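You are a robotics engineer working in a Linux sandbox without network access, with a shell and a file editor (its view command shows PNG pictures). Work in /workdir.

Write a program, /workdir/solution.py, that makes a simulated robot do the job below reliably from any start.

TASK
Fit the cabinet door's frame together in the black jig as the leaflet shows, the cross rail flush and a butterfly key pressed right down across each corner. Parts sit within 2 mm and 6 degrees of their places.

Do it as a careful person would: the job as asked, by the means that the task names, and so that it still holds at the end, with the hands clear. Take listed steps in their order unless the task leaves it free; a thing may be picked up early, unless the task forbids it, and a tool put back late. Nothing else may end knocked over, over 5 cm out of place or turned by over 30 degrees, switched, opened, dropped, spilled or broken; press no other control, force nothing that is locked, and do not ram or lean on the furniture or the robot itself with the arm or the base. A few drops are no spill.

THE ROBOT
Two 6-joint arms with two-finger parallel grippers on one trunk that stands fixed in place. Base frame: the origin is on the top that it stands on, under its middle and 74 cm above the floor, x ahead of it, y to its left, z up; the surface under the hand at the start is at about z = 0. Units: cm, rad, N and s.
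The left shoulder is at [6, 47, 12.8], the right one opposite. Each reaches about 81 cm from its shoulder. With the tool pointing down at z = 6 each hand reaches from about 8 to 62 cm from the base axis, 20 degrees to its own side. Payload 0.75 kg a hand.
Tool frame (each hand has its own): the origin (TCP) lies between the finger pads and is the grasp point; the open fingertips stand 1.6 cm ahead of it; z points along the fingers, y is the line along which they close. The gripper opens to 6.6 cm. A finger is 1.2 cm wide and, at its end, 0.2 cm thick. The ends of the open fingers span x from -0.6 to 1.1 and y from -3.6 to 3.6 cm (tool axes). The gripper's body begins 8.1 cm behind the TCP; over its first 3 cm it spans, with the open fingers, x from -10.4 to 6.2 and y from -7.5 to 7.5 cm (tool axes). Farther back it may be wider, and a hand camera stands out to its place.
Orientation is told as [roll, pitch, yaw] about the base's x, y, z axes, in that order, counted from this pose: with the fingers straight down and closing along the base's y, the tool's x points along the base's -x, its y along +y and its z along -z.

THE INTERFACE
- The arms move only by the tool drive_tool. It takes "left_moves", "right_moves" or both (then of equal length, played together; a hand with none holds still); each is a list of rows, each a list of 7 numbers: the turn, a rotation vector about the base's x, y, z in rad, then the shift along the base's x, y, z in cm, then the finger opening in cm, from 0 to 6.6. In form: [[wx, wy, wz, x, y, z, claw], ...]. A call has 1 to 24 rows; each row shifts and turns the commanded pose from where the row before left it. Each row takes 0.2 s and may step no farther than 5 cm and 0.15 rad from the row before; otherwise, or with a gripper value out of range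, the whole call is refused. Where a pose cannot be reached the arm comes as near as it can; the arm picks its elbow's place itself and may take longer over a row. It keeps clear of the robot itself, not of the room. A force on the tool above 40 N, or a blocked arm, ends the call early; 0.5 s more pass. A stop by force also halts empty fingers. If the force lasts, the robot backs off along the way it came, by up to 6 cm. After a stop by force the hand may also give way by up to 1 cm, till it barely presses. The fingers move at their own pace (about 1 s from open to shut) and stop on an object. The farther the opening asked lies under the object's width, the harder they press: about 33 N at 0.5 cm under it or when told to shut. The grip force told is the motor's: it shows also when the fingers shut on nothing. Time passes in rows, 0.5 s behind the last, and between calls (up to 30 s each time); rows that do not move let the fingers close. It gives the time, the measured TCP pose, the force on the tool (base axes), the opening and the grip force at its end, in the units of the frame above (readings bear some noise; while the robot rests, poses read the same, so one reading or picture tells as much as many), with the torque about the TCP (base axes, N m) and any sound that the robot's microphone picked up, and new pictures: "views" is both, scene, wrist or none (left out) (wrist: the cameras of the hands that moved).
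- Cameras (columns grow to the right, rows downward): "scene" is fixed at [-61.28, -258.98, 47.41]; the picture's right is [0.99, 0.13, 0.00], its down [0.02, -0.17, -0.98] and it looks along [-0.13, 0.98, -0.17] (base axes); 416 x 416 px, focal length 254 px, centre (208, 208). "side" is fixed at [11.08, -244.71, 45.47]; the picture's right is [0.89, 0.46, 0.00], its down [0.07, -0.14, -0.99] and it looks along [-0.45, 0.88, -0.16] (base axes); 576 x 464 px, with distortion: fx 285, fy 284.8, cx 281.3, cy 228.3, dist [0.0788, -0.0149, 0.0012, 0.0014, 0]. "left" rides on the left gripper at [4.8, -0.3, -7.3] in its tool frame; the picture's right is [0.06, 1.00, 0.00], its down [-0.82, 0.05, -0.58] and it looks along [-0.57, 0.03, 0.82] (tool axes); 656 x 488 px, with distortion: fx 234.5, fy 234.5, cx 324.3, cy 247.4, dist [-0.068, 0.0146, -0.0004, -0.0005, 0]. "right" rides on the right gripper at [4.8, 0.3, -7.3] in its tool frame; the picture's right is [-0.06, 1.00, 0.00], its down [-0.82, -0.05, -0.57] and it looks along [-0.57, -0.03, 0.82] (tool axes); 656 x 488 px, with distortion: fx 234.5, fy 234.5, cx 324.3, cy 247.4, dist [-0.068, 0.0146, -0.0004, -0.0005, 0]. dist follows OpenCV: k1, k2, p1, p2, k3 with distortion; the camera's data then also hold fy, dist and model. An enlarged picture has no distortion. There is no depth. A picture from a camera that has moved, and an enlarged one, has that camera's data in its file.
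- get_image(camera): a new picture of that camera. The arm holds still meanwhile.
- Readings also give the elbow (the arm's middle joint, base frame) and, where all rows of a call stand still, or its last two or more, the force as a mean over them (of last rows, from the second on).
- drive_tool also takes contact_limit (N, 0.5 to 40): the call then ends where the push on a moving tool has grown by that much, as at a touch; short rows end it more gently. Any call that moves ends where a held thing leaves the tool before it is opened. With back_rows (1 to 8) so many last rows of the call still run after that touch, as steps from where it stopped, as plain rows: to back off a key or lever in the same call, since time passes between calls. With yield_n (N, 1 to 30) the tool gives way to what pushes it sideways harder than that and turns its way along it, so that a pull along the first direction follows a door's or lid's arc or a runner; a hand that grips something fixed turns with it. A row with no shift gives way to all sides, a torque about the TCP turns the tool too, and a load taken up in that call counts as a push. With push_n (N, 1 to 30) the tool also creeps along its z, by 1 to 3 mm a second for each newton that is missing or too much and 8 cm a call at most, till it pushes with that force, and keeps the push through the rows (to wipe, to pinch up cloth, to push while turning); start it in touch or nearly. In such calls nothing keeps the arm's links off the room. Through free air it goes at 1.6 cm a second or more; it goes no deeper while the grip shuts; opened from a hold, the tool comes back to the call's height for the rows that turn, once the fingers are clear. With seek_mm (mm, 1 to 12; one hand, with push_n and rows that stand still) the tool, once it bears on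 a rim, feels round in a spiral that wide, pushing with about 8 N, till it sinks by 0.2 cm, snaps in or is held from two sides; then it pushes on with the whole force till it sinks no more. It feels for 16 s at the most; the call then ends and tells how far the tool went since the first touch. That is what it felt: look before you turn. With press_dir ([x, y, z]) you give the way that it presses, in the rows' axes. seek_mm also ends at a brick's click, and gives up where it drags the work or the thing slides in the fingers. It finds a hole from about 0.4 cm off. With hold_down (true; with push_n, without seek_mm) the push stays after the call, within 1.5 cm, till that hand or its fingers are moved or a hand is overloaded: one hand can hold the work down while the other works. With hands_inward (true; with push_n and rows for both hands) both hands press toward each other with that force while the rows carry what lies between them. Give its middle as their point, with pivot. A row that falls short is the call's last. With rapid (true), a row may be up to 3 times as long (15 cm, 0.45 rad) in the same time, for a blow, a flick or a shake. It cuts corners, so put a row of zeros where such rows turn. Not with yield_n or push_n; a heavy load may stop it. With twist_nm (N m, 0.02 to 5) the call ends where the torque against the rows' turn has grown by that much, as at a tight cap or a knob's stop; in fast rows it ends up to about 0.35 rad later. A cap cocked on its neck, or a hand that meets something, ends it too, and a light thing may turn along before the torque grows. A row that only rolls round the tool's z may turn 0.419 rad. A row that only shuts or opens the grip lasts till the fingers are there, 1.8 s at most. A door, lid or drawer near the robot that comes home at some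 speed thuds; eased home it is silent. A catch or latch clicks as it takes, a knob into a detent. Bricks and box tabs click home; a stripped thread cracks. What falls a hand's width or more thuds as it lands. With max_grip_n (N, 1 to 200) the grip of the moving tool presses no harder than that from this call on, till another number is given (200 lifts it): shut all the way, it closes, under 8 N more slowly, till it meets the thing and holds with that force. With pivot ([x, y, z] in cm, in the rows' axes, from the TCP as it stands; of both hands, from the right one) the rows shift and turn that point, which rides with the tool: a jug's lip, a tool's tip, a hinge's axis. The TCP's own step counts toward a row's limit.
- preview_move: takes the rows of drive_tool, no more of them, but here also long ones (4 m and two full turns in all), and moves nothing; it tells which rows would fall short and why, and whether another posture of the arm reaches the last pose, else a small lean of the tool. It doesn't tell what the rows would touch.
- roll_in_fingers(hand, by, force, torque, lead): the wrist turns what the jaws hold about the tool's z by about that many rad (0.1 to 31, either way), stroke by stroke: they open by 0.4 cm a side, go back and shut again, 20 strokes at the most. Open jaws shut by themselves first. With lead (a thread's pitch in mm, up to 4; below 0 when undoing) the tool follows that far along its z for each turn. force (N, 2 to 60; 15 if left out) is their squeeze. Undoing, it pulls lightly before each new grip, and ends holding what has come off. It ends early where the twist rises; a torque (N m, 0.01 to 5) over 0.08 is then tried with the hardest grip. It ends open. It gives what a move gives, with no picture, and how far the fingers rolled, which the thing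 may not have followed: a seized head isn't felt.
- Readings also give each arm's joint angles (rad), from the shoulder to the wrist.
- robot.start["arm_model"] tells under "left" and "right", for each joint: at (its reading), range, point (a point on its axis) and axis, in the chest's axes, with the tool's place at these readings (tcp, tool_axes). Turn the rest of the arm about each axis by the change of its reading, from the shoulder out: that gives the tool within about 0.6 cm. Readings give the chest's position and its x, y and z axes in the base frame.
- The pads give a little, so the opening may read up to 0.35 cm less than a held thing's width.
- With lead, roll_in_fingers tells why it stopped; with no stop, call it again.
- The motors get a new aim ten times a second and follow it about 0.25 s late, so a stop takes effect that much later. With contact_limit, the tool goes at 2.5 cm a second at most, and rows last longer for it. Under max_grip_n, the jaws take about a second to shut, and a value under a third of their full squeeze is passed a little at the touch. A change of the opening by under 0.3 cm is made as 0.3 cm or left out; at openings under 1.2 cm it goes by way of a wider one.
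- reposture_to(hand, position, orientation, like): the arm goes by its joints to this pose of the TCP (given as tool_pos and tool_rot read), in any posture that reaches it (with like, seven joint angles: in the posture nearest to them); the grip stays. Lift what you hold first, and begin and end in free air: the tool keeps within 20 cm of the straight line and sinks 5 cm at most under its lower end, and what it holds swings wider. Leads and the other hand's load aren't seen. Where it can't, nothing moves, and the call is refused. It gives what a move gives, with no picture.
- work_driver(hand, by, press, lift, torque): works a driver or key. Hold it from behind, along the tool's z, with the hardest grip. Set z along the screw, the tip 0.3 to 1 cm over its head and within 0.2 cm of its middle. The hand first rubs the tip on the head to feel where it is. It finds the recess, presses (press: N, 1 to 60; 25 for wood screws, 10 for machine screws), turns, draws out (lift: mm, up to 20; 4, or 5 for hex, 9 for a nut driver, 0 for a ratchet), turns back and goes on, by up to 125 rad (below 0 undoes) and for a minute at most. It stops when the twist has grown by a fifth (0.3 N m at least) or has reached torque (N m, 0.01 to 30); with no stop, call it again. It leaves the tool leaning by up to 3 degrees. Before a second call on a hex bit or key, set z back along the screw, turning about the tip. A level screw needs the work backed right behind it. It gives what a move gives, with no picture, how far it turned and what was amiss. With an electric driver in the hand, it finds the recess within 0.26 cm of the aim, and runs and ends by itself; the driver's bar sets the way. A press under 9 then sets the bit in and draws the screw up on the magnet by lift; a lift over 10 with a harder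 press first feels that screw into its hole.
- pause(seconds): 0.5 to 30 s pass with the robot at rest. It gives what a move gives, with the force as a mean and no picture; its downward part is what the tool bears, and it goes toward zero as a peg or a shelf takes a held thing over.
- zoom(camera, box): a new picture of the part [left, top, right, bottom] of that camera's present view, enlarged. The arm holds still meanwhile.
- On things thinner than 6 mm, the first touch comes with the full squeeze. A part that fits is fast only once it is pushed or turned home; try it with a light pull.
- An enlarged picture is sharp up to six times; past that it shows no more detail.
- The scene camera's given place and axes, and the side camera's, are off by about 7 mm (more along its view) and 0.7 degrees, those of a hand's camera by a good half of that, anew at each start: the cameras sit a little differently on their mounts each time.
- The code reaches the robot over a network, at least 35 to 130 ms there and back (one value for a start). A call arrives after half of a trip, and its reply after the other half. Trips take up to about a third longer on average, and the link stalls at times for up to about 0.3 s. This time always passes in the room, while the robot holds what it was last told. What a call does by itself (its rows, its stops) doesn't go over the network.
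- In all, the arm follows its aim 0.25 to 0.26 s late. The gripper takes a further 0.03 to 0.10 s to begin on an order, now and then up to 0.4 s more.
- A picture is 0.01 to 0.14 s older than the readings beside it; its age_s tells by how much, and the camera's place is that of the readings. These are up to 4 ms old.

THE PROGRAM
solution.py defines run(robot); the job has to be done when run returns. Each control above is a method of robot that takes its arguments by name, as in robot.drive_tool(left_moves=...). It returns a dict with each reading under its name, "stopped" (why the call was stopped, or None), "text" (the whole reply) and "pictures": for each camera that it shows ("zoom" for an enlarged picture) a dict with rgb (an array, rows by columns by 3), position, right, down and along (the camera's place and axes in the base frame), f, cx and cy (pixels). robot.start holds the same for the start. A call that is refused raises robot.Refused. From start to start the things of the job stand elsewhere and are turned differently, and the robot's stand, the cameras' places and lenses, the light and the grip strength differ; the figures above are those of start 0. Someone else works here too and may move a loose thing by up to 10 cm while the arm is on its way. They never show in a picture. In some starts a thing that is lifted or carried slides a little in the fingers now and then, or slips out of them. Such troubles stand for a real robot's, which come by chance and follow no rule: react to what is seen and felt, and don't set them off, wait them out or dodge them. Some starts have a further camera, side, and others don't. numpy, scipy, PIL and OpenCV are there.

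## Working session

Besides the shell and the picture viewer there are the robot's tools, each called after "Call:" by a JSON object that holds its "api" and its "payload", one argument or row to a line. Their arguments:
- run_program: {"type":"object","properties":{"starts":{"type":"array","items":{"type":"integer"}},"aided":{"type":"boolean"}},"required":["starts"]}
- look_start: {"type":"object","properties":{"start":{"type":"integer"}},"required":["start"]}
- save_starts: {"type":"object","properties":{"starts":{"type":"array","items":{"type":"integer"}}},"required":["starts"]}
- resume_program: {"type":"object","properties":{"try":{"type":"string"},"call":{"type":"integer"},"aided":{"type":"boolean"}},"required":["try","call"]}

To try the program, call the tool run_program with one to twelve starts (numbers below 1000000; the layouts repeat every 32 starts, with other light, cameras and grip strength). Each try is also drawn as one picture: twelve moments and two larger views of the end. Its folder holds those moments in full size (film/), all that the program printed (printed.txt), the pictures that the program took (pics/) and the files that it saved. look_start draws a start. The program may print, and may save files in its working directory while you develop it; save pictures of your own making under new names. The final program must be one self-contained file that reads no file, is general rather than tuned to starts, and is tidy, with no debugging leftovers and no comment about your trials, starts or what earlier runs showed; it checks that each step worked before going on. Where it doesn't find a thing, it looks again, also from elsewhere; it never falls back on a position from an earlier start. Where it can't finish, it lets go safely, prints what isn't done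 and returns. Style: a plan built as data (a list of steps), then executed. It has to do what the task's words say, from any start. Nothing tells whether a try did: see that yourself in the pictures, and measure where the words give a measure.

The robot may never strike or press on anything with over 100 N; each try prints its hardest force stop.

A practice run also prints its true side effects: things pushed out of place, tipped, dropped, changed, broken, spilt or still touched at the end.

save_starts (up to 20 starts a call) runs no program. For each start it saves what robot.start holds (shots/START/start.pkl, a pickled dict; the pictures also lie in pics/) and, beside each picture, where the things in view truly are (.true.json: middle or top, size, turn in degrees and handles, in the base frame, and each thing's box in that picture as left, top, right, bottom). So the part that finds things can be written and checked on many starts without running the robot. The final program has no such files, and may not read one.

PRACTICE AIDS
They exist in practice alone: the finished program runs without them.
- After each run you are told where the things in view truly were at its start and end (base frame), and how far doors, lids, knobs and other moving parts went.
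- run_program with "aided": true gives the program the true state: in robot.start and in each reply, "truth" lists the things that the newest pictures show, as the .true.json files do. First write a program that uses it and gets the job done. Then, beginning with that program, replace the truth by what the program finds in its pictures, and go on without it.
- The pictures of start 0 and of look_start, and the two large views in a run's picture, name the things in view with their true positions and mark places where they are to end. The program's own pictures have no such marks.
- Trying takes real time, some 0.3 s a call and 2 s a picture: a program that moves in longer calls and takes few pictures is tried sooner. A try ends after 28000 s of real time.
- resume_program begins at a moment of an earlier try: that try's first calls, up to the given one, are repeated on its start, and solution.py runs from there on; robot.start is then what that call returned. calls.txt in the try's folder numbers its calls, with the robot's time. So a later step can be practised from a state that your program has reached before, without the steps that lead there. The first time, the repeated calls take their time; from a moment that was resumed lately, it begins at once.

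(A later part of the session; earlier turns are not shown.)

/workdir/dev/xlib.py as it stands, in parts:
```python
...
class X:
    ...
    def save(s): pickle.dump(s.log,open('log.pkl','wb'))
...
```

Call:
{"api": "run_program", "payload": {
  "starts": [1000,1001,1002,1003,1004,1005,1006,1007,1008,1009,1010,1011]
}}

```text
start 1000: the program ran to its end; ended at 1107 s after 712 calls; force stops 0; side effects: none; picture: runs/068_start1000/film.png
truly, at the start (base frame, cm): long maple rail middle [27.5, 21.4, 0.9], turned 3.0 degrees; long maple rail middle [38.3, 29.9, 0.9], turned 4.0 degrees; short maple side middle [26.1, -19.6, 0.9], turned 176.0 degrees; short maple side middle [32.7, -31.1, 0.9], turned 155.0 degrees; walnut cross rail middle [27.0, 43.1, 0.9], turned 179.0 degrees; walnut butterfly key middle [18.0, -33.2, 1.0], turned 142.0 degrees; walnut butterfly key middle [19.8, -45.1, 1.0], turned -156.0 degrees; walnut butterfly key middle [51.2, -29.5, 1.0], turned -96.0 degrees; walnut butterfly key middle [48.2, -34.2, 1.0], turned 151.0 degrees; cabinet door leaflet middle [56.9, -1.8, 13.3], turned -92.0 degrees; new sanding sleeve middle [26.0, 48.5, 3.8], turned -90.0 degrees
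truly, at the end (base frame, cm): long maple rail middle [23.5, 0.0, 2.4], turned -90.0 degrees; long maple rail middle [38.5, 0.0, 2.4], turned 90.0 degrees; short maple side middle [31.0, -11.0, 2.4], turned 0.0 degrees; short maple side middle [31.0, 11.0, 2.4], turned -180.0 degrees; walnut cross rail middle [31.0, 0.0, 2.4], turned 0.0 degrees; walnut butterfly key middle [23.6, 10.8, 3.1], turned 45.0 degrees; walnut butterfly key middle [23.7, -10.9, 3.1], turned 136.0 degrees; walnut butterfly key middle [38.3, -10.8, 3.1], turned -135.0 degrees; walnut butterfly key middle [38.3, 10.8, 3.1], turned -44.0 degrees; worn sanding sleeve middle [33.0, 66.0, 12.4], turned -90.0 degrees; new sanding sleeve middle [26.0, 48.5, 3.8], turned -90.0 degrees; cabinet door leaflet middle [56.9, -1.8, 13.3], turned -92.0 degrees; blue scrap tray middle [29.0, 88.5, 1.8], turned -90.0 degrees; sanding machine leaflet middle [57.4, 87.5, 13.3], turned -90.0 degrees
The frame is fitted together.

start 1001: the program ran to its end; ended at 932 s after 651 calls; force stops 0; side effects: none; picture: runs/068_start1001/film.png
truly, at the start (base frame, cm): long maple rail middle [23.8, 21.7, 0.9], turned -3.0 degrees; long maple rail middle [31.5, 29.5, 0.9], turned 0.0 degrees; short maple side middle [33.9, -43.0, 0.9], turned -16.0 degrees; short maple side middle [8.1, -18.1, 0.9], turned 24.0 degrees; walnut cross rail middle [7.7, 29.7, 0.9], turned 12.0 degrees; walnut butterfly key middle [30.9, -21.4, 1.0], turned -119.0 degrees; walnut butterfly key middle [42.8, -31.2, 1.0], turned -7.0 degrees; walnut butterfly key middle [41.6, -23.7, 1.0], turned 163.0 degrees; cabinet door leaflet middle [56.7, -3.7, 13.3], turned -89.0 degrees; new sanding sleeve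 middle [26.0, 48.5, 3.8], turned -90.0 degrees
truly, at the end (base frame, cm): long maple rail middle [38.5, 0.1, 2.4], turned 90.0 degrees; long maple rail middle [23.5, 0.0, 2.4], turned -90.0 degrees; short maple side middle [31.1, -11.0, 2.4], turned 0.0 degrees; short maple side middle [31.0, 11.0, 2.4], turned -180.0 degrees; walnut cross rail middle [31.0, 0.0, 2.4], turned 0.0 degrees; walnut butterfly key middle [23.8, -10.8, 3.1], turned -45.0 degrees; walnut butterfly key middle [38.3, 10.9, 3.1], turned 137.0 degrees; walnut butterfly key middle [23.7, 10.8, 3.1], turned -135.0 degrees; walnut butterfly key middle [38.4, -10.8, 3.1], turned -133.0 degrees; worn sanding sleeve middle [33.0, 66.0, 12.4], turned -90.0 degrees; new sanding sleeve middle [26.0, 48.5, 3.8], turned -90.0 degrees; cabinet door leaflet middle [56.7, -3.7, 13.3], turned -89.0 degrees; blue scrap tray middle [29.0, 88.5, 1.8], turned -90.0 degrees; sanding machine leaflet middle [57.3, 87.5, 13.3], turned -90.0 degrees
The frame is fitted together.

start 1002: the program ran to its end; ended at 959 s after 672 calls; force stops 0; side effects: none; picture: runs/068_start1002/film.png
truly, at the start (base frame, cm): long maple rail middle [35.4, 19.6, 0.9], turned -5.0 degrees; long maple rail middle [50.1, 28.2, 0.9], turned 2.0 degrees; short maple side middle [25.4, -25.6, 0.9], turned 128.0 degrees; short maple side middle [50.9, -36.3, 0.9], turned -55.0 degrees; walnut cross rail middle [49.4, 43.2, 0.9], turned 138.0 degrees; walnut butterfly key middle [14.5, -29.8, 1.0], turned -27.0 degrees; walnut butterfly key middle [30.6, -38.6, 1.0], turned -128.0 degrees; walnut butterfly key middle [23.6, -47.7, 1.0], turned -16.0 degrees; walnut butterfly key middle [46.7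, -23.4, 1.0], turned -60.0 degrees; cabinet door leaflet middle [61.4, 0.2, 13.3], turned -92.0 degrees; new sanding sleeve middle [31.0, 48.5, 3.8], turned -90.0 degrees
truly, at the end (base frame, cm): long maple rail middle [43.5, 0.1, 2.4], turned 90.0 degrees; long maple rail middle [28.5, 0.0, 2.4], turned -90.0 degrees; short maple side middle [35.9, 11.0, 2.4], turned -180.0 degrees; short maple side middle [36.0, -11.0, 2.4], turned 0.0 degrees; walnut cross rail middle [36.0, 0.0, 2.4], turned 0.0 degrees; walnut butterfly key middle [28.6, 10.8, 3.1], turned -134.0 degrees; walnut butterfly key middle [43.3, 10.9, 3.1], turned 137.0 degrees; walnut butterfly key middle [28.7, -10.8, 3.1], turned 135.0 degrees; walnut butterfly key middle [43.3, -10.8, 3.1], turned 47.0 degrees; worn sanding sleeve middle [38.0, 66.0, 12.4], turned -90.0 degrees; new sanding sleeve middle [31.0, 48.5, 3.8], turned -90.0 degrees; cabinet door leaflet middle [61.4, 0.2, 13.3], turned -92.0 degrees; blue scrap tray middle [34.0, 88.5, 1.8], turned -90.0 degrees
The frame is fitted together.

start 1003: the program ran to its end; ended at 1126 s after 724 calls; force stops 0; side effects: none; picture: runs/068_start1003/film.png
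truly, at the start (base frame, cm): long maple rail middle [30.6, 14.2, 0.9], turned -2.0 degrees; long maple rail middle [35.1, 22.2, 0.9], turned -3.0 degrees; short maple side middle [40.3, -25.9, 0.9], turned 10.0 degrees; short maple side middle [10.0, -27.1, 0.9], turned 137.0 degrees; walnut cross rail middle [43.7, 37.4, 0.9], turned 113.0 degrees; walnut butterfly key middle [34.7, -36.7, 1.0], turned 55.0 degrees; walnut butterfly key middle [39.8, -35.0, 1.0], turned 46.0 degrees; walnut butterfly key middle [27.7, -36.5, 1.0], turned -71.0 degrees; walnut butterfly key middle [60.2, -35.3, 1.0], turned 44.0 degrees; cabinet door leaflet middle [62.0, -3.9, 13.3], turned -90.0 degrees; new sanding sleeve middle [31.0, 43.5, 3.8], turned -90.0 degrees
truly, at the end (base frame, cm): long maple rail middle [43.5, -5.0, 2.4], turned 90.0 degrees; long maple rail middle [28.5, -5.0, 2.4], turned -90.0 degrees; short maple side middle [36.0, -16.0, 2.4], turned 0.0 degrees; short maple side middle [36.0, 6.0, 2.4], turned 180.0 degrees; walnut cross rail middle [36.0, -5.0, 2.4], turned -180.0 degrees; walnut butterfly key middle [43.3, 5.9, 3.1], turned 135.0 degrees; walnut butterfly key middle [43.3, -15.8, 3.1], turned 45.0 degrees; walnut butterfly key middle [28.7, 5.9, 3.1], turned -135.0 degrees; walnut butterfly key middle [28.6, -15.8, 3.1], turned -45.0 degrees; spindle knob middle [38.0, 61.0, 18.7], turned -90.0 degrees; clamping washer middle [38.0, 61.0, 17.0], turned -90.0 degrees; worn sanding sleeve middle [38.0, 61.0, 12.4], turned -90.0 degrees; cabinet door leaflet middle [62.0, -3.9, 13.3], turned -90.0 degrees; blue scrap tray middle [34.0, 83.5, 1.8], turned -90.0 degrees; new sanding sleeve middle [31.0, 43.5, 3.8], turned -90.0 degrees
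Setback in 'fit the far rail': the long rail is no longer where it was
The frame is fitted together.

start 1004: the program ran to its end; ended at 961 s after 641 calls; force stops 0; side effects: none; picture: runs/068_start1004/film.png
truly, at the start (base frame, cm): long maple rail middle [17.7, 20.4, 0.9], turned -1.0 degrees; long maple rail middle [18.9, 26.4, 0.9], turned -1.0 degrees; short maple side middle [46.3, -32.5, 0.9], turned -69.0 degrees; short maple side middle [21.1, -20.9, 0.9], turned -6.0 degrees; walnut cross rail middle [31.5, 38.6, 0.9], turned 23.0 degrees; walnut butterfly key middle [29.6, -47.5, 1.0], turned -82.0 degrees; cabinet door leaflet middle [51.6, 1.1, 13.3], turned -88.0 degrees
truly, at the end (base frame, cm): long maple rail middle [33.5, 0.0, 2.4], turned 90.0 degrees; long maple rail middle [18.5, 0.0, 2.4], turned -90.0 degrees; short maple side middle [26.0, -11.0, 2.4], turned 0.0 degrees; short maple side middle [26.0, 11.0, 2.4], turned -180.0 degrees; walnut cross rail middle [26.0, 0.0, 2.4], turned 0.0 degrees; walnut butterfly key middle [18.7, 10.8, 3.1], turned 45.0 degrees; walnut butterfly key middle [33.3, 10.8, 3.1], turned 135.0 degrees; walnut butterfly key middle [33.3, -10.8, 3.1], turned -136.0 degrees; walnut butterfly key middle [18.7, -10.8, 3.1], turned 135.0 degrees; spindle knob middle [28.0, 66.0, 18.7], turned -90.0 degrees; clamping washer middle [28.0, 66.0, 17.0], turned -90.0 degrees; worn sanding sleeve middle [28.0, 66.0, 12.4], turned -90.0 degrees; new sanding sleeve middle [21.0, 48.5, 3.8], turned -90.0 degrees; cabinet door leaflet middle [51.6, 1.1, 13.3], turned -88.0 degrees; blue scrap tray middle [24.0, 88.5, 1.8], turned -90.0 degrees; sanding machine leaflet middle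 [52.4, 87.5, 13.3], turned -90.0 degrees
The frame is fitted together.

start 1005: the program ran to its end; ended at 1021 s after 687 calls; force stops 0; side effects: none; picture: runs/068_start1005/film.png
truly, at the start (base frame, cm): long maple rail middle [27.7, 22.0, 0.9], turned -176.0 degrees; long maple rail middle [36.0, 32.0, 0.9], turned -12.0 degrees; short maple side middle [31.4, -41.1, 0.9], turned 42.0 degrees; short maple side middle [26.5, -28.1, 0.9], turned 179.0 degrees; walnut cross rail middle [38.2, 43.9, 0.9], turned 19.0 degrees; walnut butterfly key middle [20.5, -35.4, 1.0], turned 98.0 degrees; walnut butterfly key middle [25.2, -20.1, 1.0], turned 98.0 degrees; walnut butterfly key middle [31.2, -22.9, 1.0], turned -2.0 degrees; walnut butterfly key middle [52.1, -28.5, 1.0], turned 132.0 degrees; cabinet door leaflet middle [57.4, 0.0, 13.3], turned -90.0 degrees; new sanding sleeve middle [26.0, 48.5, 3.8], turned -90.0 degrees
truly, at the end (base frame, cm): long maple rail middle [23.5, 0.0, 2.4], turned -90.0 degrees; long maple rail middle [38.5, 0.1, 2.4], turned 90.0 degrees; short maple side middle [31.0, 11.0, 2.4], turned -180.0 degrees; short maple side middle [31.0, -11.0, 2.4], turned 0.0 degrees; walnut cross rail middle [31.0, 0.0, 2.4], turned 0.0 degrees; walnut butterfly key middle [23.7, 10.8, 3.1], turned 44.0 degrees; walnut butterfly key middle [38.3, 10.9, 3.1], turned 135.0 degrees; walnut butterfly key middle [38.3, -10.8, 3.1], turned -135.0 degrees; walnut butterfly key middle [23.7, -10.8, 3.1], turned 135.0 degrees; worn sanding sleeve middle [33.0, 66.0, 12.4], turned -90.0 degrees; new sanding sleeve middle [26.0, 48.5, 3.8], turned -90.0 degrees; cabinet door leaflet middle [57.4, 0.0,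 13.3], turned -90.0 degrees; blue scrap tray middle [29.0, 88.5, 1.8], turned -90.0 degrees; sanding machine leaflet middle [57.4, 87.5, 13.3], turned -90.0 degrees
Setback in 'fit the far left key': the butterfly key is no longer where it was
The frame is fitted together.

start 1006: the program ran to its end; ended at 1157 s after 747 calls; force stops 0; side effects: none; picture: runs/068_start1006/film.png
truly, at the start (base frame, cm): long maple rail middle [37.2, 18.4, 0.9], turned 0.0 degrees; long maple rail middle [29.3, 24.2, 0.9], turned 179.0 degrees; short maple side middle [28.8, -30.0, 0.9], turned -83.0 degrees; short maple side middle [16.8, -19.8, 0.9], turned -63.0 degrees; walnut cross rail middle [29.1, 34.7, 0.9], turned 156.0 degrees; walnut butterfly key middle [39.0, -31.5, 1.0], turned -53.0 degrees; walnut butterfly key middle [62.1, -33.8, 1.0], turned 62.0 degrees; cabinet door leaflet middle [61.6, -6.5, 13.3], turned -88.0 degrees; new sanding sleeve middle [31.0, 43.5, 3.8], turned -90.0 degrees
truly, at the end (base frame, cm): long maple rail middle [28.5, -4.9, 2.4], turned -90.0 degrees; long maple rail middle [43.5, -5.0, 2.4], turned 90.0 degrees; short maple side middle [36.0, 6.0, 2.4], turned -180.0 degrees; short maple side middle [36.0, -16.0, 2.4], turned 0.0 degrees; walnut cross rail middle [36.0, -4.9, 2.4], turned 180.0 degrees; walnut butterfly key middle [43.2, -15.8, 3.1], turned 44.0 degrees; walnut butterfly key middle [28.7, 5.9, 3.1], turned -135.0 degrees; walnut butterfly key middle [43.3, 5.8, 3.1], turned -45.0 degrees; walnut butterfly key middle [28.7, -15.8, 3.1], turned -46.0 degrees; spindle knob middle [38.0, 61.0, 18.7], turned -90.0 degrees; clamping washer middle [38.0, 61.0, 17.0], turned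 -90.0 degrees; worn sanding sleeve middle [38.0, 61.0, 12.4], turned -90.0 degrees; cabinet door leaflet middle [61.6, -6.5, 13.3], turned -88.0 degrees; blue scrap tray middle [34.0, 83.5, 1.8], turned -90.0 degrees; new sanding sleeve middle [31.0, 43.5, 3.8], turned -90.0 degrees
The frame is fitted together.

start 1007: the program ran to its end; ended at 1486 s after 904 calls; force stops 0; side effects: none; picture: runs/068_start1007/film.png
truly, at the start (base frame, cm): long maple rail middle [30.3, 23.4, 0.9], turned 1.0 degrees; long maple rail middle [27.2, 31.5, 0.9], turned 1.0 degrees; short maple side middle [31.8, -22.1, 0.9], turned 6.0 degrees; short maple side middle [37.3, -31.7, 0.9], turned -179.0 degrees; walnut cross rail middle [39.4, 42.6, 0.9], turned 148.0 degrees; walnut butterfly key middle [30.0, -45.9, 1.0], turned -102.0 degrees; walnut butterfly key middle [28.3, -40.2, 1.0], turned 142.0 degrees; cabinet door leaflet middle [57.4, 0.0, 13.3], turned -90.0 degrees
truly, at the end (base frame, cm): long maple rail middle [38.5, -0.1, 2.4], turned 90.0 degrees; long maple rail middle [23.5, 0.0, 2.4], turned -90.0 degrees; short maple side middle [31.0, -11.0, 2.4], turned 0.0 degrees; short maple side middle [30.9, 11.0, 2.4], turned 180.0 degrees; walnut cross rail middle [31.0, -0.1, 2.4], turned 180.0 degrees; walnut butterfly key middle [23.7, 10.8, 3.1], turned 47.0 degrees; walnut butterfly key middle [23.7, -10.8, 3.1], turned -45.0 degrees; walnut butterfly key middle [38.3, -10.8, 3.1], turned 45.0 degrees; walnut butterfly key middle [38.3, 10.8, 3.1], turned -45.0 degrees; worn sanding sleeve middle [33.0, 66.0, 12.4], turned -90.0 degrees; new sanding sleeve middle [26.0, 48.5, 3.8], turned -90.0 degrees; cabinet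 door leaflet middle [57.4, 0.0, 13.3], turned -90.0 degrees; blue scrap tray middle [29.0, 88.5, 1.8], turned -90.0 degrees; sanding machine leaflet middle [57.4, 87.5, 13.3], turned -90.0 degrees
Setback in 'fit the left side': the left arm was stopped (stopped in row 6 (left hand): the held thing left the tool; the commanded pose is now the measured one)
Setback in 'fit the cross rail': the cross rail is no longer where it was
Setback in 'fit the cross rail': the left arm was stopped (stopped in row 6 (left hand): the held thing left the tool; the commanded pose is now the measured one)
The frame is fitted together.

start 1008: the program ran to its end; ended at 1074 s after 705 calls; force stops 0; side effects: none; picture: runs/068_start1008/film.png
truly, at the start (base frame, cm): long maple rail middle [30.5, 20.4, 0.9], turned 0.0 degrees; long maple rail middle [27.0, 27.1, 0.9], turned 2.0 degrees; short maple side middle [13.9, -7.2, 0.9], turned -83.0 degrees; short maple side middle [3.2, -27.5, 0.9], turned -23.0 degrees; walnut cross rail middle [26.6, 41.4, 0.9], turned -171.0 degrees; walnut butterfly key middle [37.2, -25.3, 1.0], turned -66.0 degrees; walnut butterfly key middle [42.0, -32.9, 1.0], turned -44.0 degrees; walnut butterfly key middle [37.0, -41.0, 1.0], turned -162.0 degrees; cabinet door leaflet middle [55.8, -5.0, 13.3], turned -92.0 degrees; new sanding sleeve middle [26.0, 48.5, 3.8], turned -90.0 degrees
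truly, at the end (base frame, cm): long maple rail middle [23.5, 0.0, 2.4], turned -90.0 degrees; long maple rail middle [38.5, 0.0, 2.4], turned 90.0 degrees; short maple side middle [30.9, 11.0, 2.4], turned -180.0 degrees; short maple side middle [31.0, -11.0, 2.4], turned 0.0 degrees; walnut cross rail middle [31.0, 0.0, 2.4], turned 0.0 degrees; walnut butterfly key middle [23.7, -10.9, 3.1], turned 134.0 degrees; walnut butterfly key middle [38.3, -10.8, 3.1], turned 45.0 degrees; walnut butterfly key middle [23.6, 10.8, 3.1], turned 46.0 degrees; walnut butterfly key middle [38.3, 10.8, 3.1], turned 136.0 degrees; worn sanding sleeve middle [33.0, 66.0, 12.4], turned -90.0 degrees; cabinet door leaflet middle [55.8, -5.0, 13.3], turned -92.0 degrees; new sanding sleeve middle [26.0, 48.5, 3.8], turned -90.0 degrees; blue scrap tray middle [29.0, 88.5, 1.8], turned -90.0 degrees
Setback in 'fit the left side': the short side is no longer where it was
The frame is fitted together.

start 1009: the program ran to its end; ended at 1047 s after 683 calls; force stops 0; side effects: none; picture: runs/068_start1009/film.png
truly, at the start (base frame, cm): long maple rail middle [34.5, 15.5, 0.9], turned -1.0 degrees; long maple rail middle [35.7, 26.0, 0.9], turned -10.0 degrees; short maple side middle [38.1, -26.5, 0.9], turned -2.0 degrees; short maple side middle [37.0, -32.9, 0.9], turned 2.0 degrees; walnut cross rail middle [42.4, 40.1, 0.9], turned 98.0 degrees; walnut butterfly key middle [19.9, -45.3, 1.0], turned -15.0 degrees; walnut butterfly key middle [33.3, -39.5, 1.0], turned 38.0 degrees; walnut butterfly key middle [49.9, -35.2, 1.0], turned -57.0 degrees; cabinet door leaflet middle [61.5, -2.9, 13.3], turned -89.0 degrees; new sanding sleeve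 middle [31.0, 43.5, 3.8], turned -90.0 degrees
truly, at the end (base frame, cm): long maple rail middle [43.5, -4.9, 2.4], turned 90.0 degrees; long maple rail middle [28.5, -5.0, 2.4], turned -90.0 degrees; short maple side middle [36.0, 6.0, 2.4], turned -180.0 degrees; short maple side middle [36.0, -16.0, 2.4], turned 0.0 degrees; walnut cross rail middle [36.0, -5.0, 2.4], turned -179.0 degrees; walnut butterfly key middle [28.7, 5.8, 3.1], turned -134.0 degrees; walnut butterfly key middle [28.7, -15.8, 3.1], turned 135.0 degrees; walnut butterfly key middle [43.3, 5.9, 3.1], turned -45.0 degrees; walnut butterfly key middle [43.3, -15.8, 3.1], turned -135.0 degrees; worn sanding sleeve middle [38.0, 61.0, 12.4], turned -90.0 degrees; cabinet door leaflet middle [61.5, -2.9, 13.3], turned -89.0 degrees; new sanding sleeve middle [31.0, 43.5, 3.8], turned -90.0 degrees; blue scrap tray middle [34.0, 83.5, 1.8], turned -90.0 degrees
The frame is fitted together.

start 1010: the program ran to its end; ended at 1347 s after 820 calls; force stops 0; side effects: none; picture: runs/068_start1010/film.png
truly, at the start (base frame, cm): long maple rail middle [33.5, 20.7, 0.9], turned 8.0 degrees; long maple rail middle [35.3, 31.2, 0.9], turned 0.0 degrees; short maple side middle [13.3, -7.7, 0.9], turned 96.0 degrees; short maple side middle [30.1, -21.7, 0.9], turned 162.0 degrees; walnut cross rail middle [35.4, 40.9, 0.9], turned 12.0 degrees; walnut butterfly key middle [21.7, -41.7, 1.0], turned -31.0 degrees; walnut butterfly key middle [30.1, -39.5, 1.0], turned -109.0 degrees; walnut butterfly key middle [55.1, -25.9, 1.0], turned -23.0 degrees; cabinet door leaflet middle [61.8, -0.3, 13.3], turned -89.0 degrees; new sanding sleeve middle [31.0,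 48.5, 3.8], turned -90.0 degrees
truly, at the end (base frame, cm): long maple rail middle [43.5, 0.0, 2.4], turned 90.0 degrees; long maple rail middle [28.5, 0.0, 2.4], turned -90.0 degrees; short maple side middle [36.0, 11.0, 2.4], turned 180.0 degrees; short maple side middle [35.9, -11.0, 2.4], turned 0.0 degrees; walnut cross rail middle [36.0, 0.0, 2.4], turned 0.0 degrees; walnut butterfly key middle [28.7, 10.8, 3.1], turned 44.0 degrees; walnut butterfly key middle [43.2, -10.8, 3.1], turned -136.0 degrees; walnut butterfly key middle [43.3, 10.8, 3.1], turned 135.0 degrees; walnut butterfly key middle [28.7, -10.8, 3.1], turned 133.0 degrees; worn sanding sleeve middle [38.0, 66.0, 12.4], turned -90.0 degrees; new sanding sleeve middle [31.0, 48.5, 3.8], turned -90.0 degrees; cabinet door leaflet middle [61.8, -0.3, 13.3], turned -89.0 degrees; blue scrap tray middle [34.0, 88.5, 1.8], turned -90.0 degrees
Setback in 'fit the right side': the right arm was stopped (stopped in row 6 (right hand): the held thing left the tool; the commanded pose is now the measured one)
Setback in 'fit the right side': the right arm was stopped (stopped in row 6 (right hand): the held thing left the tool; the commanded pose is now the measured one)
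Setback in 'fit the cross rail': the cross rail is no longer where it was
The frame is fitted together.

start 1011: the program ran to its end; ended at 898 s after 628 calls; force stops 0; side effects: none; picture: runs/068_start1011/film.png
truly, at the start (base frame, cm): long maple rail middle [36.5, 10.2, 0.9], turned -9.0 degrees; long maple rail middle [53.3, 21.1, 0.9], turned 179.0 degrees; short maple side middle [16.2, -22.9, 0.9], turned 101.0 degrees; short maple side middle [39.9, -33.2, 0.9], turned -33.0 degrees; walnut cross rail middle [25.5, 28.1, 0.9], turned 3.0 degrees; walnut butterfly key middle [23.8, -42.2, 1.0], turned -91.0 degrees; walnut butterfly key middle [34.1, -56.8, 1.0], turned 129.0 degrees; walnut butterfly key middle [52.8, -37.7, 1.0], turned 7.0 degrees; cabinet door leaflet middle [62.4, -10.0, 13.3], turned -90.0 degrees; new sanding sleeve middle [31.0, 38.5, 3.8], turned -90.0 degrees
truly, at the end (base frame, cm): long maple rail middle [43.5, -10.0, 2.4], turned 90.0 degrees; long maple rail middle [28.5, -9.9, 2.4], turned -90.0 degrees; short maple side middle [35.9, -21.0, 2.4], turned 0.0 degrees; short maple side middle [36.0, 1.0, 2.4], turned 180.0 degrees; walnut cross rail middle [36.0, -10.0, 2.4], turned 0.0 degrees; walnut butterfly key middle [28.7, -20.8, 3.1], turned 135.0 degrees; walnut butterfly key middle [28.7, 0.8, 3.1], turned -135.0 degrees; walnut butterfly key middle [43.3, 0.8, 3.1], turned -45.0 degrees; walnut butterfly key middle [43.2, -20.8, 3.1], turned 44.0 degrees; spindle knob middle [38.0, 56.0, 18.7], turned -90.0 degrees; clamping washer middle [38.0, 56.0, 17.0], turned -90.0 degrees; worn sanding sleeve middle [38.0, 56.0, 12.4], turned -90.0 degrees; cabinet door leaflet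 middle [62.4, -10.0, 13.3], turned -90.0 degrees; new sanding sleeve middle [31.0, 38.5, 3.8], turned -90.0 degrees
The frame is fitted together.
```

```bash
cd /workdir && python - <<'E'
import glob
from PIL import Image
ims=[]
for s in (1001,1007,1010):
    fs=sorted(glob.glob(f'runs/068_start{s}/pics/*.png'),key=lambda f:int(f.split('/')[-1].split('_')[0]))
    ims.append(Image.open(fs[-1]).convert('RGB').crop((160,20,500,300)).resize((510,420),Image.LANCZOS))
W=Image.new('RGB',(1530,420))
for i,m in enumerate(ims): W.paste(m,(510*i,0))
W.save('tmp/a.png')
E
md5sum solution.py
```

```text
6e5c193d32c3766c72506310e5eb61ad  solution.py
```

View /workdir/tmp/a.png

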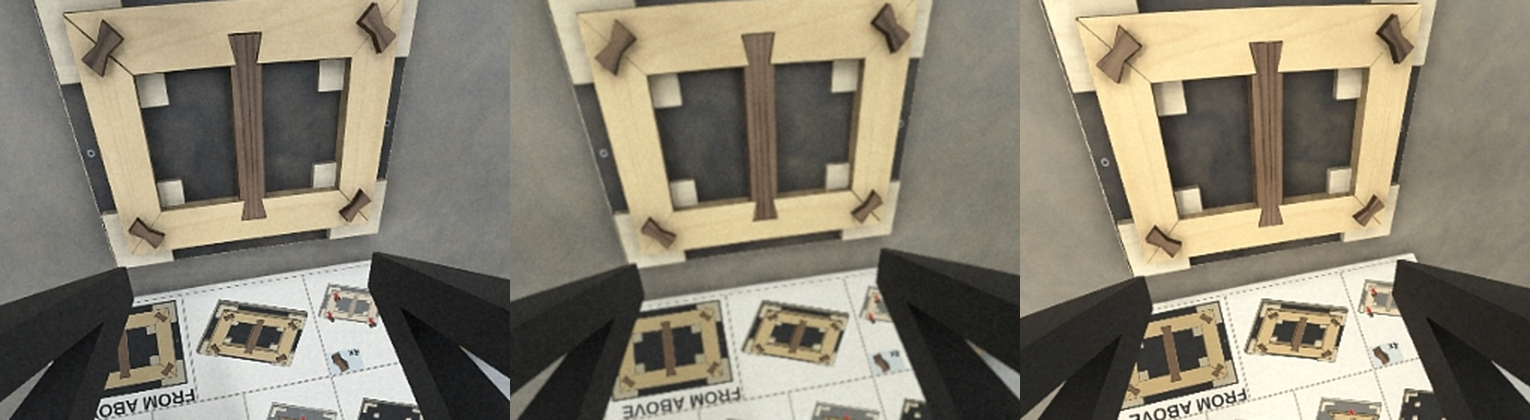

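Call:
{"api": "run_program", "payload": {
  "starts": [1012,1013,1014,1015,1016,1017,1018,1019,1020,1021]
}}

```text
start 1012: the program ran to its end; ended at 1120 s after 729 calls; force stops 0; side effects: none; picture: runs/069_start1012/film.png
truly, at the start (base frame, cm): long maple rail middle [30.2, 7.6, 0.9], turned 4.0 degrees; long maple rail middle [37.5, 16.7, 0.9], turned -1.0 degrees; short maple side middle [22.8, -61.6, 0.9], turned -159.0 degrees; short maple side middle [23.3, -38.0, 0.9], turned 136.0 degrees; walnut cross rail middle [45.0, 26.4, 0.9], turned 22.0 degrees; walnut butterfly key middle [24.7, -50.2, 1.0], turned -115.0 degrees; walnut butterfly key middle [45.9, -43.6, 1.0], turned 102.0 degrees; walnut butterfly key middle [52.2, -52.9, 1.0], turned -114.0 degrees; walnut butterfly key middle [46.9, -48.8, 1.0], turned 27.0 degrees; spindle knob middle [38.0, 51.0, 18.7], turned -90.0 degrees; clamping washer middle [38.0, 51.0, 17.0], turned -90.0 degrees; worn sanding sleeve middle [38.0, 51.0, 12.4], turned -90.0 degrees; new sanding sleeve middle [31.0, 33.5, 3.8], turned -90.0 degrees; blue scrap tray middle [34.0, 73.5, 1.8], turned -90.0 degrees; sanding machine leaflet middle [62.3, 72.5, 13.3], turned -90.0 degrees; cabinet door leaflet middle [59.9, -19.0, 13.3], turned -90.0 degrees
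truly, at the end (base frame, cm): long maple rail middle [43.5, -14.9, 2.4], turned 90.0 degrees; long maple rail middle [28.5, -15.0, 2.4], turned -90.0 degrees; short maple side middle [36.1, -4.0, 2.4], turned -180.0 degrees; short maple side middle [36.0, -26.0, 2.4], turned 0.0 degrees; walnut cross rail middle [36.0, -15.0, 2.4], turned 180.0 degrees; walnut butterfly key middle [28.7, -4.2, 3.1], turned 45.0 degrees; walnut butterfly key middle [43.3, -25.8, 3.1], turned -136.0 degrees; walnut butterfly key middle [28.7, -25.8, 3.1], turned 135.0 degrees; walnut butterfly key middle [43.3, -4.1, 3.1], turned -45.0 degrees; spindle knob middle [38.0, 51.0, 18.7], turned -90.0 degrees; worn sanding sleeve middle [38.0, 51.0, 12.4], turned -90.0 degrees; cabinet door leaflet middle [59.9, -19.0, 13.3], turned -90.0 degrees; blue scrap tray middle [34.0, 73.5, 1.8], turned -90.0 degrees; new sanding sleeve middle [31.0, 33.5, 3.8], turned -90.0 degrees; sanding machine leaflet middle [62.3, 72.5, 13.3], turned -90.0 degrees
Setback in 'fit the far right key': the butterfly key is no longer where it was
The frame is fitted together.

start 1013: the program ran to its end; ended at 1046 s after 689 calls; force stops 0; side effects: none; picture: runs/069_start1013/film.png
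truly, at the start (base frame, cm): long maple rail middle [28.1, 21.1, 0.9], turned -6.0 degrees; long maple rail middle [31.5, 29.5, 0.9], turned 0.0 degrees; short maple side middle [51.8, -34.0, 0.9], turned 69.0 degrees; short maple side middle [29.7, -28.4, 0.9], turned -169.0 degrees; walnut cross rail middle [22.9, 37.5, 0.9], turned -155.0 degrees; walnut butterfly key middle [32.7, -37.5, 1.0], turned -100.0 degrees; walnut butterfly key middle [43.5, -34.5, 1.0], turned 177.0 degrees; cabinet door leaflet middle [57.4, 0.0, 13.3], turned -90.0 degrees
truly, at the end (base frame, cm): long maple rail middle [38.5, 0.0, 2.4], turned 90.0 degrees; long maple rail middle [23.5, 0.0, 2.4], turned -90.0 degrees; short maple side middle [31.0, -11.0, 2.4], turned 0.0 degrees; short maple side middle [31.0, 11.0, 2.4], turned -180.0 degrees; walnut cross rail middle [31.0, 0.0, 2.4], turned 0.0 degrees; walnut butterfly key middle [38.3, -10.8, 3.1], turned 45.0 degrees; walnut butterfly key middle [23.7, -10.8, 3.1], turned -45.0 degrees; walnut butterfly key middle [38.3, 10.8, 3.1], turned 135.0 degrees; walnut butterfly key middle [23.7, 10.8, 3.1], turned 46.0 degrees; worn sanding sleeve middle [33.0, 66.0, 12.4], turned -90.0 degrees; new sanding sleeve middle [26.0, 48.5, 3.8], turned -90.0 degrees; cabinet door leaflet middle [57.4, 0.0, 13.3], turned -90.0 degrees; sanding machine leaflet middle [57.4, 87.5, 13.3], turned -90.0 degrees
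Setback in 'fit the cross rail': the cross rail is no longer where it was
The frame is fitted together.

start 1014: the program ran to its end; ended at 765 s after 526 calls; force stops 0; side effects: none; picture: runs/069_start1014/film.png
truly, at the start (base frame, cm): long maple rail middle [17.2, 15.9, 0.9], turned 8.0 degrees; long maple rail middle [25.9, 23.8, 0.9], turned -2.0 degrees; short maple side middle [26.4, -50.0, 0.9], turned 179.0 degrees; short maple side middle [6.1, -21.5, 0.9], turned 133.0 degrees; walnut cross rail middle [38.8, 36.5, 0.9], turned 146.0 degrees; walnut butterfly key middle [27.3, -27.9, 1.0], turned -128.0 degrees; walnut butterfly key middle [25.2, -35.9, 1.0], turned -121.0 degrees; walnut butterfly key middle [41.6, -36.6, 1.0], turned 11.0 degrees; walnut butterfly key middle [33.4, -29.0, 1.0], turned -9.0 degrees; cabinet door leaflet middle [51.3, -4.1, 13.3], turned -89.0 degrees
truly, at the end (base frame, cm): long maple rail middle [33.5, -4.9, 2.4], turned 90.0 degrees; long maple rail middle [18.5, -5.0, 2.4], turned -90.0 degrees; short maple side middle [26.0, -16.0, 2.4], turned 0.0 degrees; short maple side middle [26.0, 6.0, 2.4], turned -180.0 degrees; walnut cross rail middle [26.0, -5.0, 2.4], turned 0.0 degrees; walnut butterfly key middle [33.3, -15.8, 3.1], turned -134.0 degrees; walnut butterfly key middle [33.3, 5.8, 3.1], turned 136.0 degrees; walnut butterfly key middle [18.7, 5.8, 3.1], turned -134.0 degrees; walnut butterfly key middle [18.7, -15.8, 3.1], turned -45.0 degrees; spindle knob middle [28.0, 61.0, 18.7], turned -90.0 degrees; clamping washer middle [28.0, 61.0, 17.0], turned -90.0 degrees; worn sanding sleeve middle [28.0, 61.0, 12.4], turned -90.0 degrees; cabinet door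 leaflet middle [51.3, -4.1, 13.3], turned -89.0 degrees; new sanding sleeve middle [21.0, 43.5, 3.8], turned -90.0 degrees; sanding machine leaflet middle [52.3, 82.5, 13.3], turned -90.0 degrees
The frame is fitted together.

start 1015: the program ran to its end; ended at 1081 s after 710 calls; force stops 0; side effects: none; picture: runs/069_start1015/film.png
truly, at the start (base frame, cm): long maple rail middle [30.6, 21.0, 0.9], turned -1.0 degrees; long maple rail middle [31.5, 29.5, 0.9], turned 0.0 degrees; short maple side middle [52.1, -33.1, 0.9], turned 88.0 degrees; short maple side middle [19.9, -27.3, 0.9], turned 45.0 degrees; walnut cross rail middle [33.9, 44.7, 0.9], turned -107.0 degrees; walnut butterfly key middle [28.1, -41.6, 1.0], turned -41.0 degrees; walnut butterfly key middle [40.9, -28.3, 1.0], turned -59.0 degrees; walnut butterfly key middle [37.9, -39.7, 1.0], turned 18.0 degrees; cabinet door leaflet middle [56.7, 1.5, 13.3], turned -89.0 degrees
truly, at the end (base frame, cm): long maple rail middle [23.5, 0.0, 2.4], turned -90.0 degrees; long maple rail middle [38.5, 0.0, 2.4], turned 90.0 degrees; short maple side middle [31.0, -11.0, 2.4], turned 0.0 degrees; short maple side middle [31.0, 11.0, 2.4], turned -180.0 degrees; walnut cross rail middle [31.0, 0.0, 2.4], turned -180.0 degrees; walnut butterfly key middle [23.7, -10.8, 3.1], turned -46.0 degrees; walnut butterfly key middle [23.7, 10.9, 3.1], turned 46.0 degrees; walnut butterfly key middle [38.3, -10.8, 3.1], turned 46.0 degrees; walnut butterfly key middle [38.3, 10.8, 3.1], turned -45.0 degrees; worn sanding sleeve middle [33.0, 66.0, 12.4], turned -90.0 degrees; new sanding sleeve middle [26.0, 48.5, 3.8], turned -90.0 degrees; cabinet door leaflet middle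 [56.7, 1.5, 13.3], turned -89.0 degrees; blue scrap tray middle [29.0, 88.5, 1.8], turned -90.0 degrees
Setback in 'fit the right side': the short side is no longer where it was
The frame is fitted together.

start 1016: the program ran to its end; ended at 1217 s after 769 calls; force stops 0; side effects: none; picture: runs/069_start1016/film.png
truly, at the start (base frame, cm): long maple rail middle [26.1, 21.7, 0.9], turned 7.0 degrees; long maple rail middle [45.0, 31.4, 0.9], turned 169.0 degrees; short maple side middle [57.5, -38.0, 0.9], turned 62.0 degrees; short maple side middle [26.4, -22.4, 0.9], turned -172.0 degrees; walnut cross rail middle [44.4, 41.4, 0.9], turned -167.0 degrees; walnut butterfly key middle [23.2, -31.3, 1.0], turned -88.0 degrees; walnut butterfly key middle [26.2, -46.7, 1.0], turned 36.0 degrees; walnut butterfly key middle [29.6, -31.4, 1.0], turned 84.0 degrees; walnut butterfly key middle [46.8, -31.7, 1.0], turned -116.0 degrees; cabinet door leaflet middle [61.9, 0.7, 13.3], turned -91.0 degrees
truly, at the end (base frame, cm): long maple rail middle [43.5, 0.0, 2.4], turned 90.0 degrees; long maple rail middle [28.5, 0.0, 2.4], turned -90.0 degrees; short maple side middle [35.9, -11.0, 2.4], turned 0.0 degrees; short maple side middle [36.0, 11.0, 2.4], turned -180.0 degrees; walnut cross rail middle [36.0, 0.0, 2.4], turned 180.0 degrees; walnut butterfly key middle [43.3, 10.8, 3.1], turned 133.0 degrees; walnut butterfly key middle [28.8, 10.9, 3.1], turned 45.0 degrees; walnut butterfly key middle [43.2, -10.9, 3.1], turned 45.0 degrees; walnut butterfly key middle [28.7, -10.8, 3.1], turned 133.0 degrees; worn sanding sleeve middle [38.0, 66.0, 12.4], turned -90.0 degrees; new sanding sleeve middle [31.0, 48.5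, 3.8], turned -90.0 degrees; cabinet door leaflet middle [61.9, 0.7, 13.3], turned -91.0 degrees; blue scrap tray middle [34.0, 88.5, 1.8], turned -90.0 degrees
Setback in 'fit the right side': the right arm was stopped (stopped in row 6 (right hand): the held thing left the tool; the commanded pose is now the measured one)
Setback in 'fit the right side': the right arm was stopped (stopped in row 6 (right hand): the held thing left the tool; the commanded pose is now the measured one)
The frame is fitted together.

start 1017: the program ran to its end; ended at 1014 s after 697 calls; force stops 0; side effects: none; picture: runs/069_start1017/film.png
truly, at the start (base frame, cm): long maple rail middle [35.5, 18.1, 0.9], turned 3.0 degrees; long maple rail middle [35.4, 25.2, 0.9], turned -1.0 degrees; short maple side middle [13.6, -28.1, 0.9], turned 155.0 degrees; short maple side middle [43.0, -44.5, 0.9], turned -92.0 degrees; walnut cross rail middle [38.0, 36.3, 0.9], turned -3.0 degrees; walnut butterfly key middle [26.0, -40.6, 1.0], turned 168.0 degrees; walnut butterfly key middle [36.0, -32.2, 1.0], turned 167.0 degrees; walnut butterfly key middle [30.1, -36.1, 1.0], turned -59.0 degrees; walnut butterfly key middle [53.1, -32.7, 1.0], turned 47.0 degrees; cabinet door leaflet middle [62.1, -1.3, 13.3], turned -92.0 degrees; new sanding sleeve middle [31.0, 43.5, 3.8], turned -90.0 degrees
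truly, at the end (base frame, cm): long maple rail middle [43.5, -4.9, 2.4], turned 90.0 degrees; long maple rail middle [28.5, -5.0, 2.4], turned -90.0 degrees; short maple side middle [36.0, 6.0, 2.4], turned -180.0 degrees; short maple side middle [36.0, -16.0, 2.4], turned 0.0 degrees; walnut cross rail middle [36.0, -5.0, 2.4], turned 0.0 degrees; walnut butterfly key middle [43.3, 5.8, 3.1], turned 135.0 degrees; walnut butterfly key middle [28.6, 5.8, 3.1], turned 45.0 degrees; walnut butterfly key middle [43.2, -15.8, 3.1], turned 45.0 degrees; walnut butterfly key middle [28.7, -15.8, 3.1], turned -45.0 degrees; spindle knob middle [38.0, 61.0, 18.7], turned -90.0 degrees; clamping washer middle [38.0, 61.0, 17.0], turned -90.0 degrees; worn sanding sleeve middle [38.0, 61.0, 12.4], turned -90.0 degrees; cabinet door leaflet middle [62.1, -1.3, 13.3], turned -92.0 degrees; blue scrap tray middle [34.0, 83.5, 1.8], turned -90.0 degrees; new sanding sleeve middle [31.0, 43.5, 3.8], turned -90.0 degrees
The frame is fitted together.

start 1018: the program ran to its end; ended at 1774 s after 960 calls; force stops 0; side effects: none; picture: runs/069_start1018/film.png
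truly, at the start (base frame, cm): long maple rail middle [31.6, 20.5, 0.9], turned -7.0 degrees; long maple rail middle [36.5, 28.6, 0.9], turned 3.0 degrees; short maple side middle [23.1, -26.3, 0.9], turned -24.0 degrees; short maple side middle [34.2, -45.9, 0.9], turned -162.0 degrees; walnut cross rail middle [40.8, 40.4, 0.9], turned -71.0 degrees; walnut butterfly key middle [10.4, -34.9, 1.0], turned 104.0 degrees; walnut butterfly key middle [35.5, -32.0, 1.0], turned -69.0 degrees; walnut butterfly key middle [41.3, -26.1, 1.0], turned 28.0 degrees; walnut butterfly key middle [47.8, -29.8, 1.0], turned 94.0 degrees; cabinet door leaflet middle [57.2, -3.5, 13.3], turned -90.0 degrees
truly, at the end (base frame, cm): long maple rail middle [38.5, -0.1, 2.4], turned 90.0 degrees; long maple rail middle [23.5, 0.0, 2.4], turned -90.0 degrees; short maple side middle [31.0, 11.0, 2.4], turned 180.0 degrees; short maple side middle [30.9, -11.0, 2.4], turned 0.0 degrees; walnut cross rail middle [31.0, 0.0, 2.4], turned 0.0 degrees; walnut butterfly key middle [9.7, -31.8, 1.5], turned -75.0 degrees; walnut butterfly key middle [23.7, 10.8, 3.1], turned -135.0 degrees; walnut butterfly key middle [38.3, 10.8, 3.1], turned -47.0 degrees; walnut butterfly key middle [38.2, -10.8, 3.1], turned -137.0 degrees; spindle knob middle [33.0, 66.0, 18.7], turned -90.0 degrees; clamping washer middle [33.0, 66.0, 17.0], turned -90.0 degrees; worn sanding sleeve middle [33.0, 66.0, 12.4], turned -90.0 degrees; new sanding sleeve middle [26.0, 48.5, 3.8], turned -90.0 degrees; cabinet door leaflet middle [57.2, -3.5, 13.3], turned -90.0 degrees; blue scrap tray middle [29.0, 88.5, 1.8], turned -90.0 degrees; sanding machine leaflet middle [57.3, 87.5, 13.3], turned -90.0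 degrees
Setback in 'fit the near left key': the butterfly key is no longer where it was
Setback in 'fit the near right key': the right arm was stopped (stopped in row 5 (right hand): the held thing left the tool; the commanded pose is now the measured one)
Setback in 'fit the near right key': the butterfly key is no longer where it was
Setback in 'fit the near right key': no butterfly key is to be seen
Setback in 'fit the near right key': no butterfly key is to be seen
Setback in 'fit the near right key': no butterfly key is to be seen
Setback in 'fit the near right key': no butterfly key is to be seen
Not done: fit the near right key; check the whole frame; take the hands clear

start 1019: the program ran to its end; ended at 943 s after 627 calls; force stops 0; side effects: none; picture: runs/069_start1019/film.png
truly, at the start (base frame, cm): long maple rail middle [24.9, 18.7, 0.9], turned 2.0 degrees; long maple rail middle [30.1, 28.2, 0.9], turned 1.0 degrees; short maple side middle [16.1, 3.3, 0.9], turned -82.0 degrees; short maple side middle [20.9, -18.3, 0.9], turned -19.0 degrees; walnut cross rail middle [51.8, 37.1, 0.9], turned 15.0 degrees; walnut butterfly key middle [25.2, -28.3, 1.0], turned -1.0 degrees; walnut butterfly key middle [39.1, -32.9, 1.0], turned 111.0 degrees; walnut butterfly key middle [51.9, -45.5, 1.0], turned -154.0 degrees; cabinet door leaflet middle [61.2, -1.8, 13.3], turned -89.0 degrees; new sanding sleeve middle [31.0, 48.5, 3.8], turned -90.0 degrees
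truly, at the end (base frame, cm): long maple rail middle [28.5, 0.0, 2.4], turned -90.0 degrees; long maple rail middle [43.5, 0.0, 2.4], turned 90.0 degrees; short maple side middle [36.0, 11.0, 2.4], turned -180.0 degrees; short maple side middle [35.9, -11.0, 2.4], turned 0.0 degrees; walnut cross rail middle [36.0, 0.0, 2.4], turned 180.0 degrees; walnut butterfly key middle [28.7, -10.8, 3.1], turned -46.0 degrees; walnut butterfly key middle [43.3, 10.8, 3.1], turned -46.0 degrees; walnut butterfly key middle [43.3, -10.8, 3.1], turned -137.0 degrees; walnut butterfly key middle [28.7, 10.8, 3.1], turned -136.0 degrees; worn sanding sleeve middle [38.0, 66.0, 12.4], turned -90.0 degrees; new sanding sleeve middle [31.0, 48.5, 3.8], turned -90.0 degrees; cabinet door leaflet middle [61.2, -1.8, 13.3], turned -89.0 degrees; blue scrap tray middle [34.0, 88.5, 1.8], turned -90.0 degrees
The frame is fitted together.

start 1020: the program ran to its end; ended at 1022 s after 674 calls; force stops 0; side effects: none; picture: runs/069_start1020/film.png
truly, at the start (base frame, cm): long maple rail middle [35.7, 21.0, 0.9], turned -10.0 degrees; long maple rail middle [38.3, 31.1, 0.9], turned -2.0 degrees; short maple side middle [21.0, -19.8, 0.9], turned 16.0 degrees; short maple side middle [40.3, -28.7, 0.9], turned -179.0 degrees; walnut cross rail middle [46.7, 45.1, 0.9], turned 94.0 degrees; walnut butterfly key middle [10.8, -28.7, 1.0], turned 21.0 degrees; walnut butterfly key middle [17.8, -36.2, 1.0], turned -114.0 degrees; walnut butterfly key middle [23.9, -35.4, 1.0], turned 176.0 degrees; walnut butterfly key middle [37.9, -47.4, 1.0], turned 50.0 degrees; cabinet door leaflet middle [61.8, -1.6, 13.3], turned -92.0 degrees; new sanding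 sleeve middle [31.0, 48.5, 3.8], turned -90.0 degrees
truly, at the end (base frame, cm): long maple rail middle [28.5, 0.0, 2.4], turned -90.0 degrees; long maple rail middle [43.5, 0.0, 2.4], turned 90.0 degrees; short maple side middle [35.9, -11.0, 2.4], turned 0.0 degrees; short maple side middle [36.0, 11.0, 2.4], turned -180.0 degrees; walnut cross rail middle [36.0, 0.0, 2.4], turned 0.0 degrees; walnut butterfly key middle [43.3, 10.9, 3.1], turned -45.0 degrees; walnut butterfly key middle [28.7, -10.8, 3.1], turned 133.0 degrees; walnut butterfly key middle [28.7, 10.9, 3.1], turned 45.0 degrees; walnut butterfly key middle [43.2, -10.8, 3.1], turned 45.0 degrees; spindle knob middle [38.0, 66.0, 18.7], turned -90.0 degrees; clamping washer middle [38.0, 66.0, 17.0], turned -90.0 degrees; worn sanding sleeve middle [38.0, 66.0, 12.4], turned -90.0 degrees; new sanding sleeve middle [31.0, 48.5, 3.8], turned -90.0 degrees; cabinet door leaflet middle [61.8, -1.6, 13.3], turned -92.0 degrees; blue scrap tray middle [34.0, 88.5, 1.8], turned -90.0 degrees
The frame is fitted together.

start 1021: the program ran to its end; ended at 1064 s after 698 calls; force stops 0; side effects: none; picture: runs/069_start1021/film.png
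truly, at the start (base frame, cm): long maple rail middle [27.6, 21.5, 0.9], turned -11.0 degrees; long maple rail middle [29.4, 33.6, 0.9], turned -1.0 degrees; short maple side middle [27.2, -20.7, 0.9], turned 12.0 degrees; short maple side middle [32.6, -31.3, 0.9], turned -3.0 degrees; walnut cross rail middle [38.3, 42.8, 0.9], turned 28.0 degrees; walnut butterfly key middle [24.6, -43.5, 1.0], turned -35.0 degrees; walnut butterfly key middle [23.3, -37.2, 1.0], turned -66.0 degrees; walnut butterfly key middle [39.9, -39.5, 1.0], turned 53.0 degrees; cabinet door leaflet middle [56.2, 9.0, 13.3], turned -91.0 degrees
truly, at the end (base frame, cm): long maple rail middle [23.5, 0.1, 2.4], turned -90.0 degrees; long maple rail middle [38.5, 0.0, 2.4], turned 90.0 degrees; short maple side middle [31.0, 11.0, 2.4], turned -180.0 degrees; short maple side middle [31.0, -11.0, 2.4], turned 0.0 degrees; walnut cross rail middle [31.0, 0.0, 2.4], turned 179.0 degrees; walnut butterfly key middle [38.3, -10.8, 3.1], turned -137.0 degrees; walnut butterfly key middle [23.7, 10.9, 3.1], turned -135.0 degrees; walnut butterfly key middle [23.7, -10.7, 3.1], turned 134.0 degrees; walnut butterfly key middle [38.3, 10.8, 3.1], turned 134.0 degrees; spindle knob middle [33.0, 66.0, 18.7], turned -90.0 degrees; clamping washer middle [33.0, 66.0, 17.0], turned -90.0 degrees; worn sanding sleeve middle [33.0, 66.0, 12.4], turned -90.0 degrees; new sanding sleeve middle [26.0, 48.5, 3.8], turned -90.0 degrees; cabinet door leaflet middle [56.2, 9.0, 13.3], turned -91.0 degrees; blue scrap tray middle [29.0, 88.5, 1.8], turned -90.0 degrees; sanding machine leaflet middle [57.3, 87.5, 13.3], turned -90.0 degrees
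Setback in 'fit the near rail': the left arm was stopped (stopped in row 6 (left hand): the held thing left the tool; the commanded pose is now the measured one)
The frame is fitted together.
```

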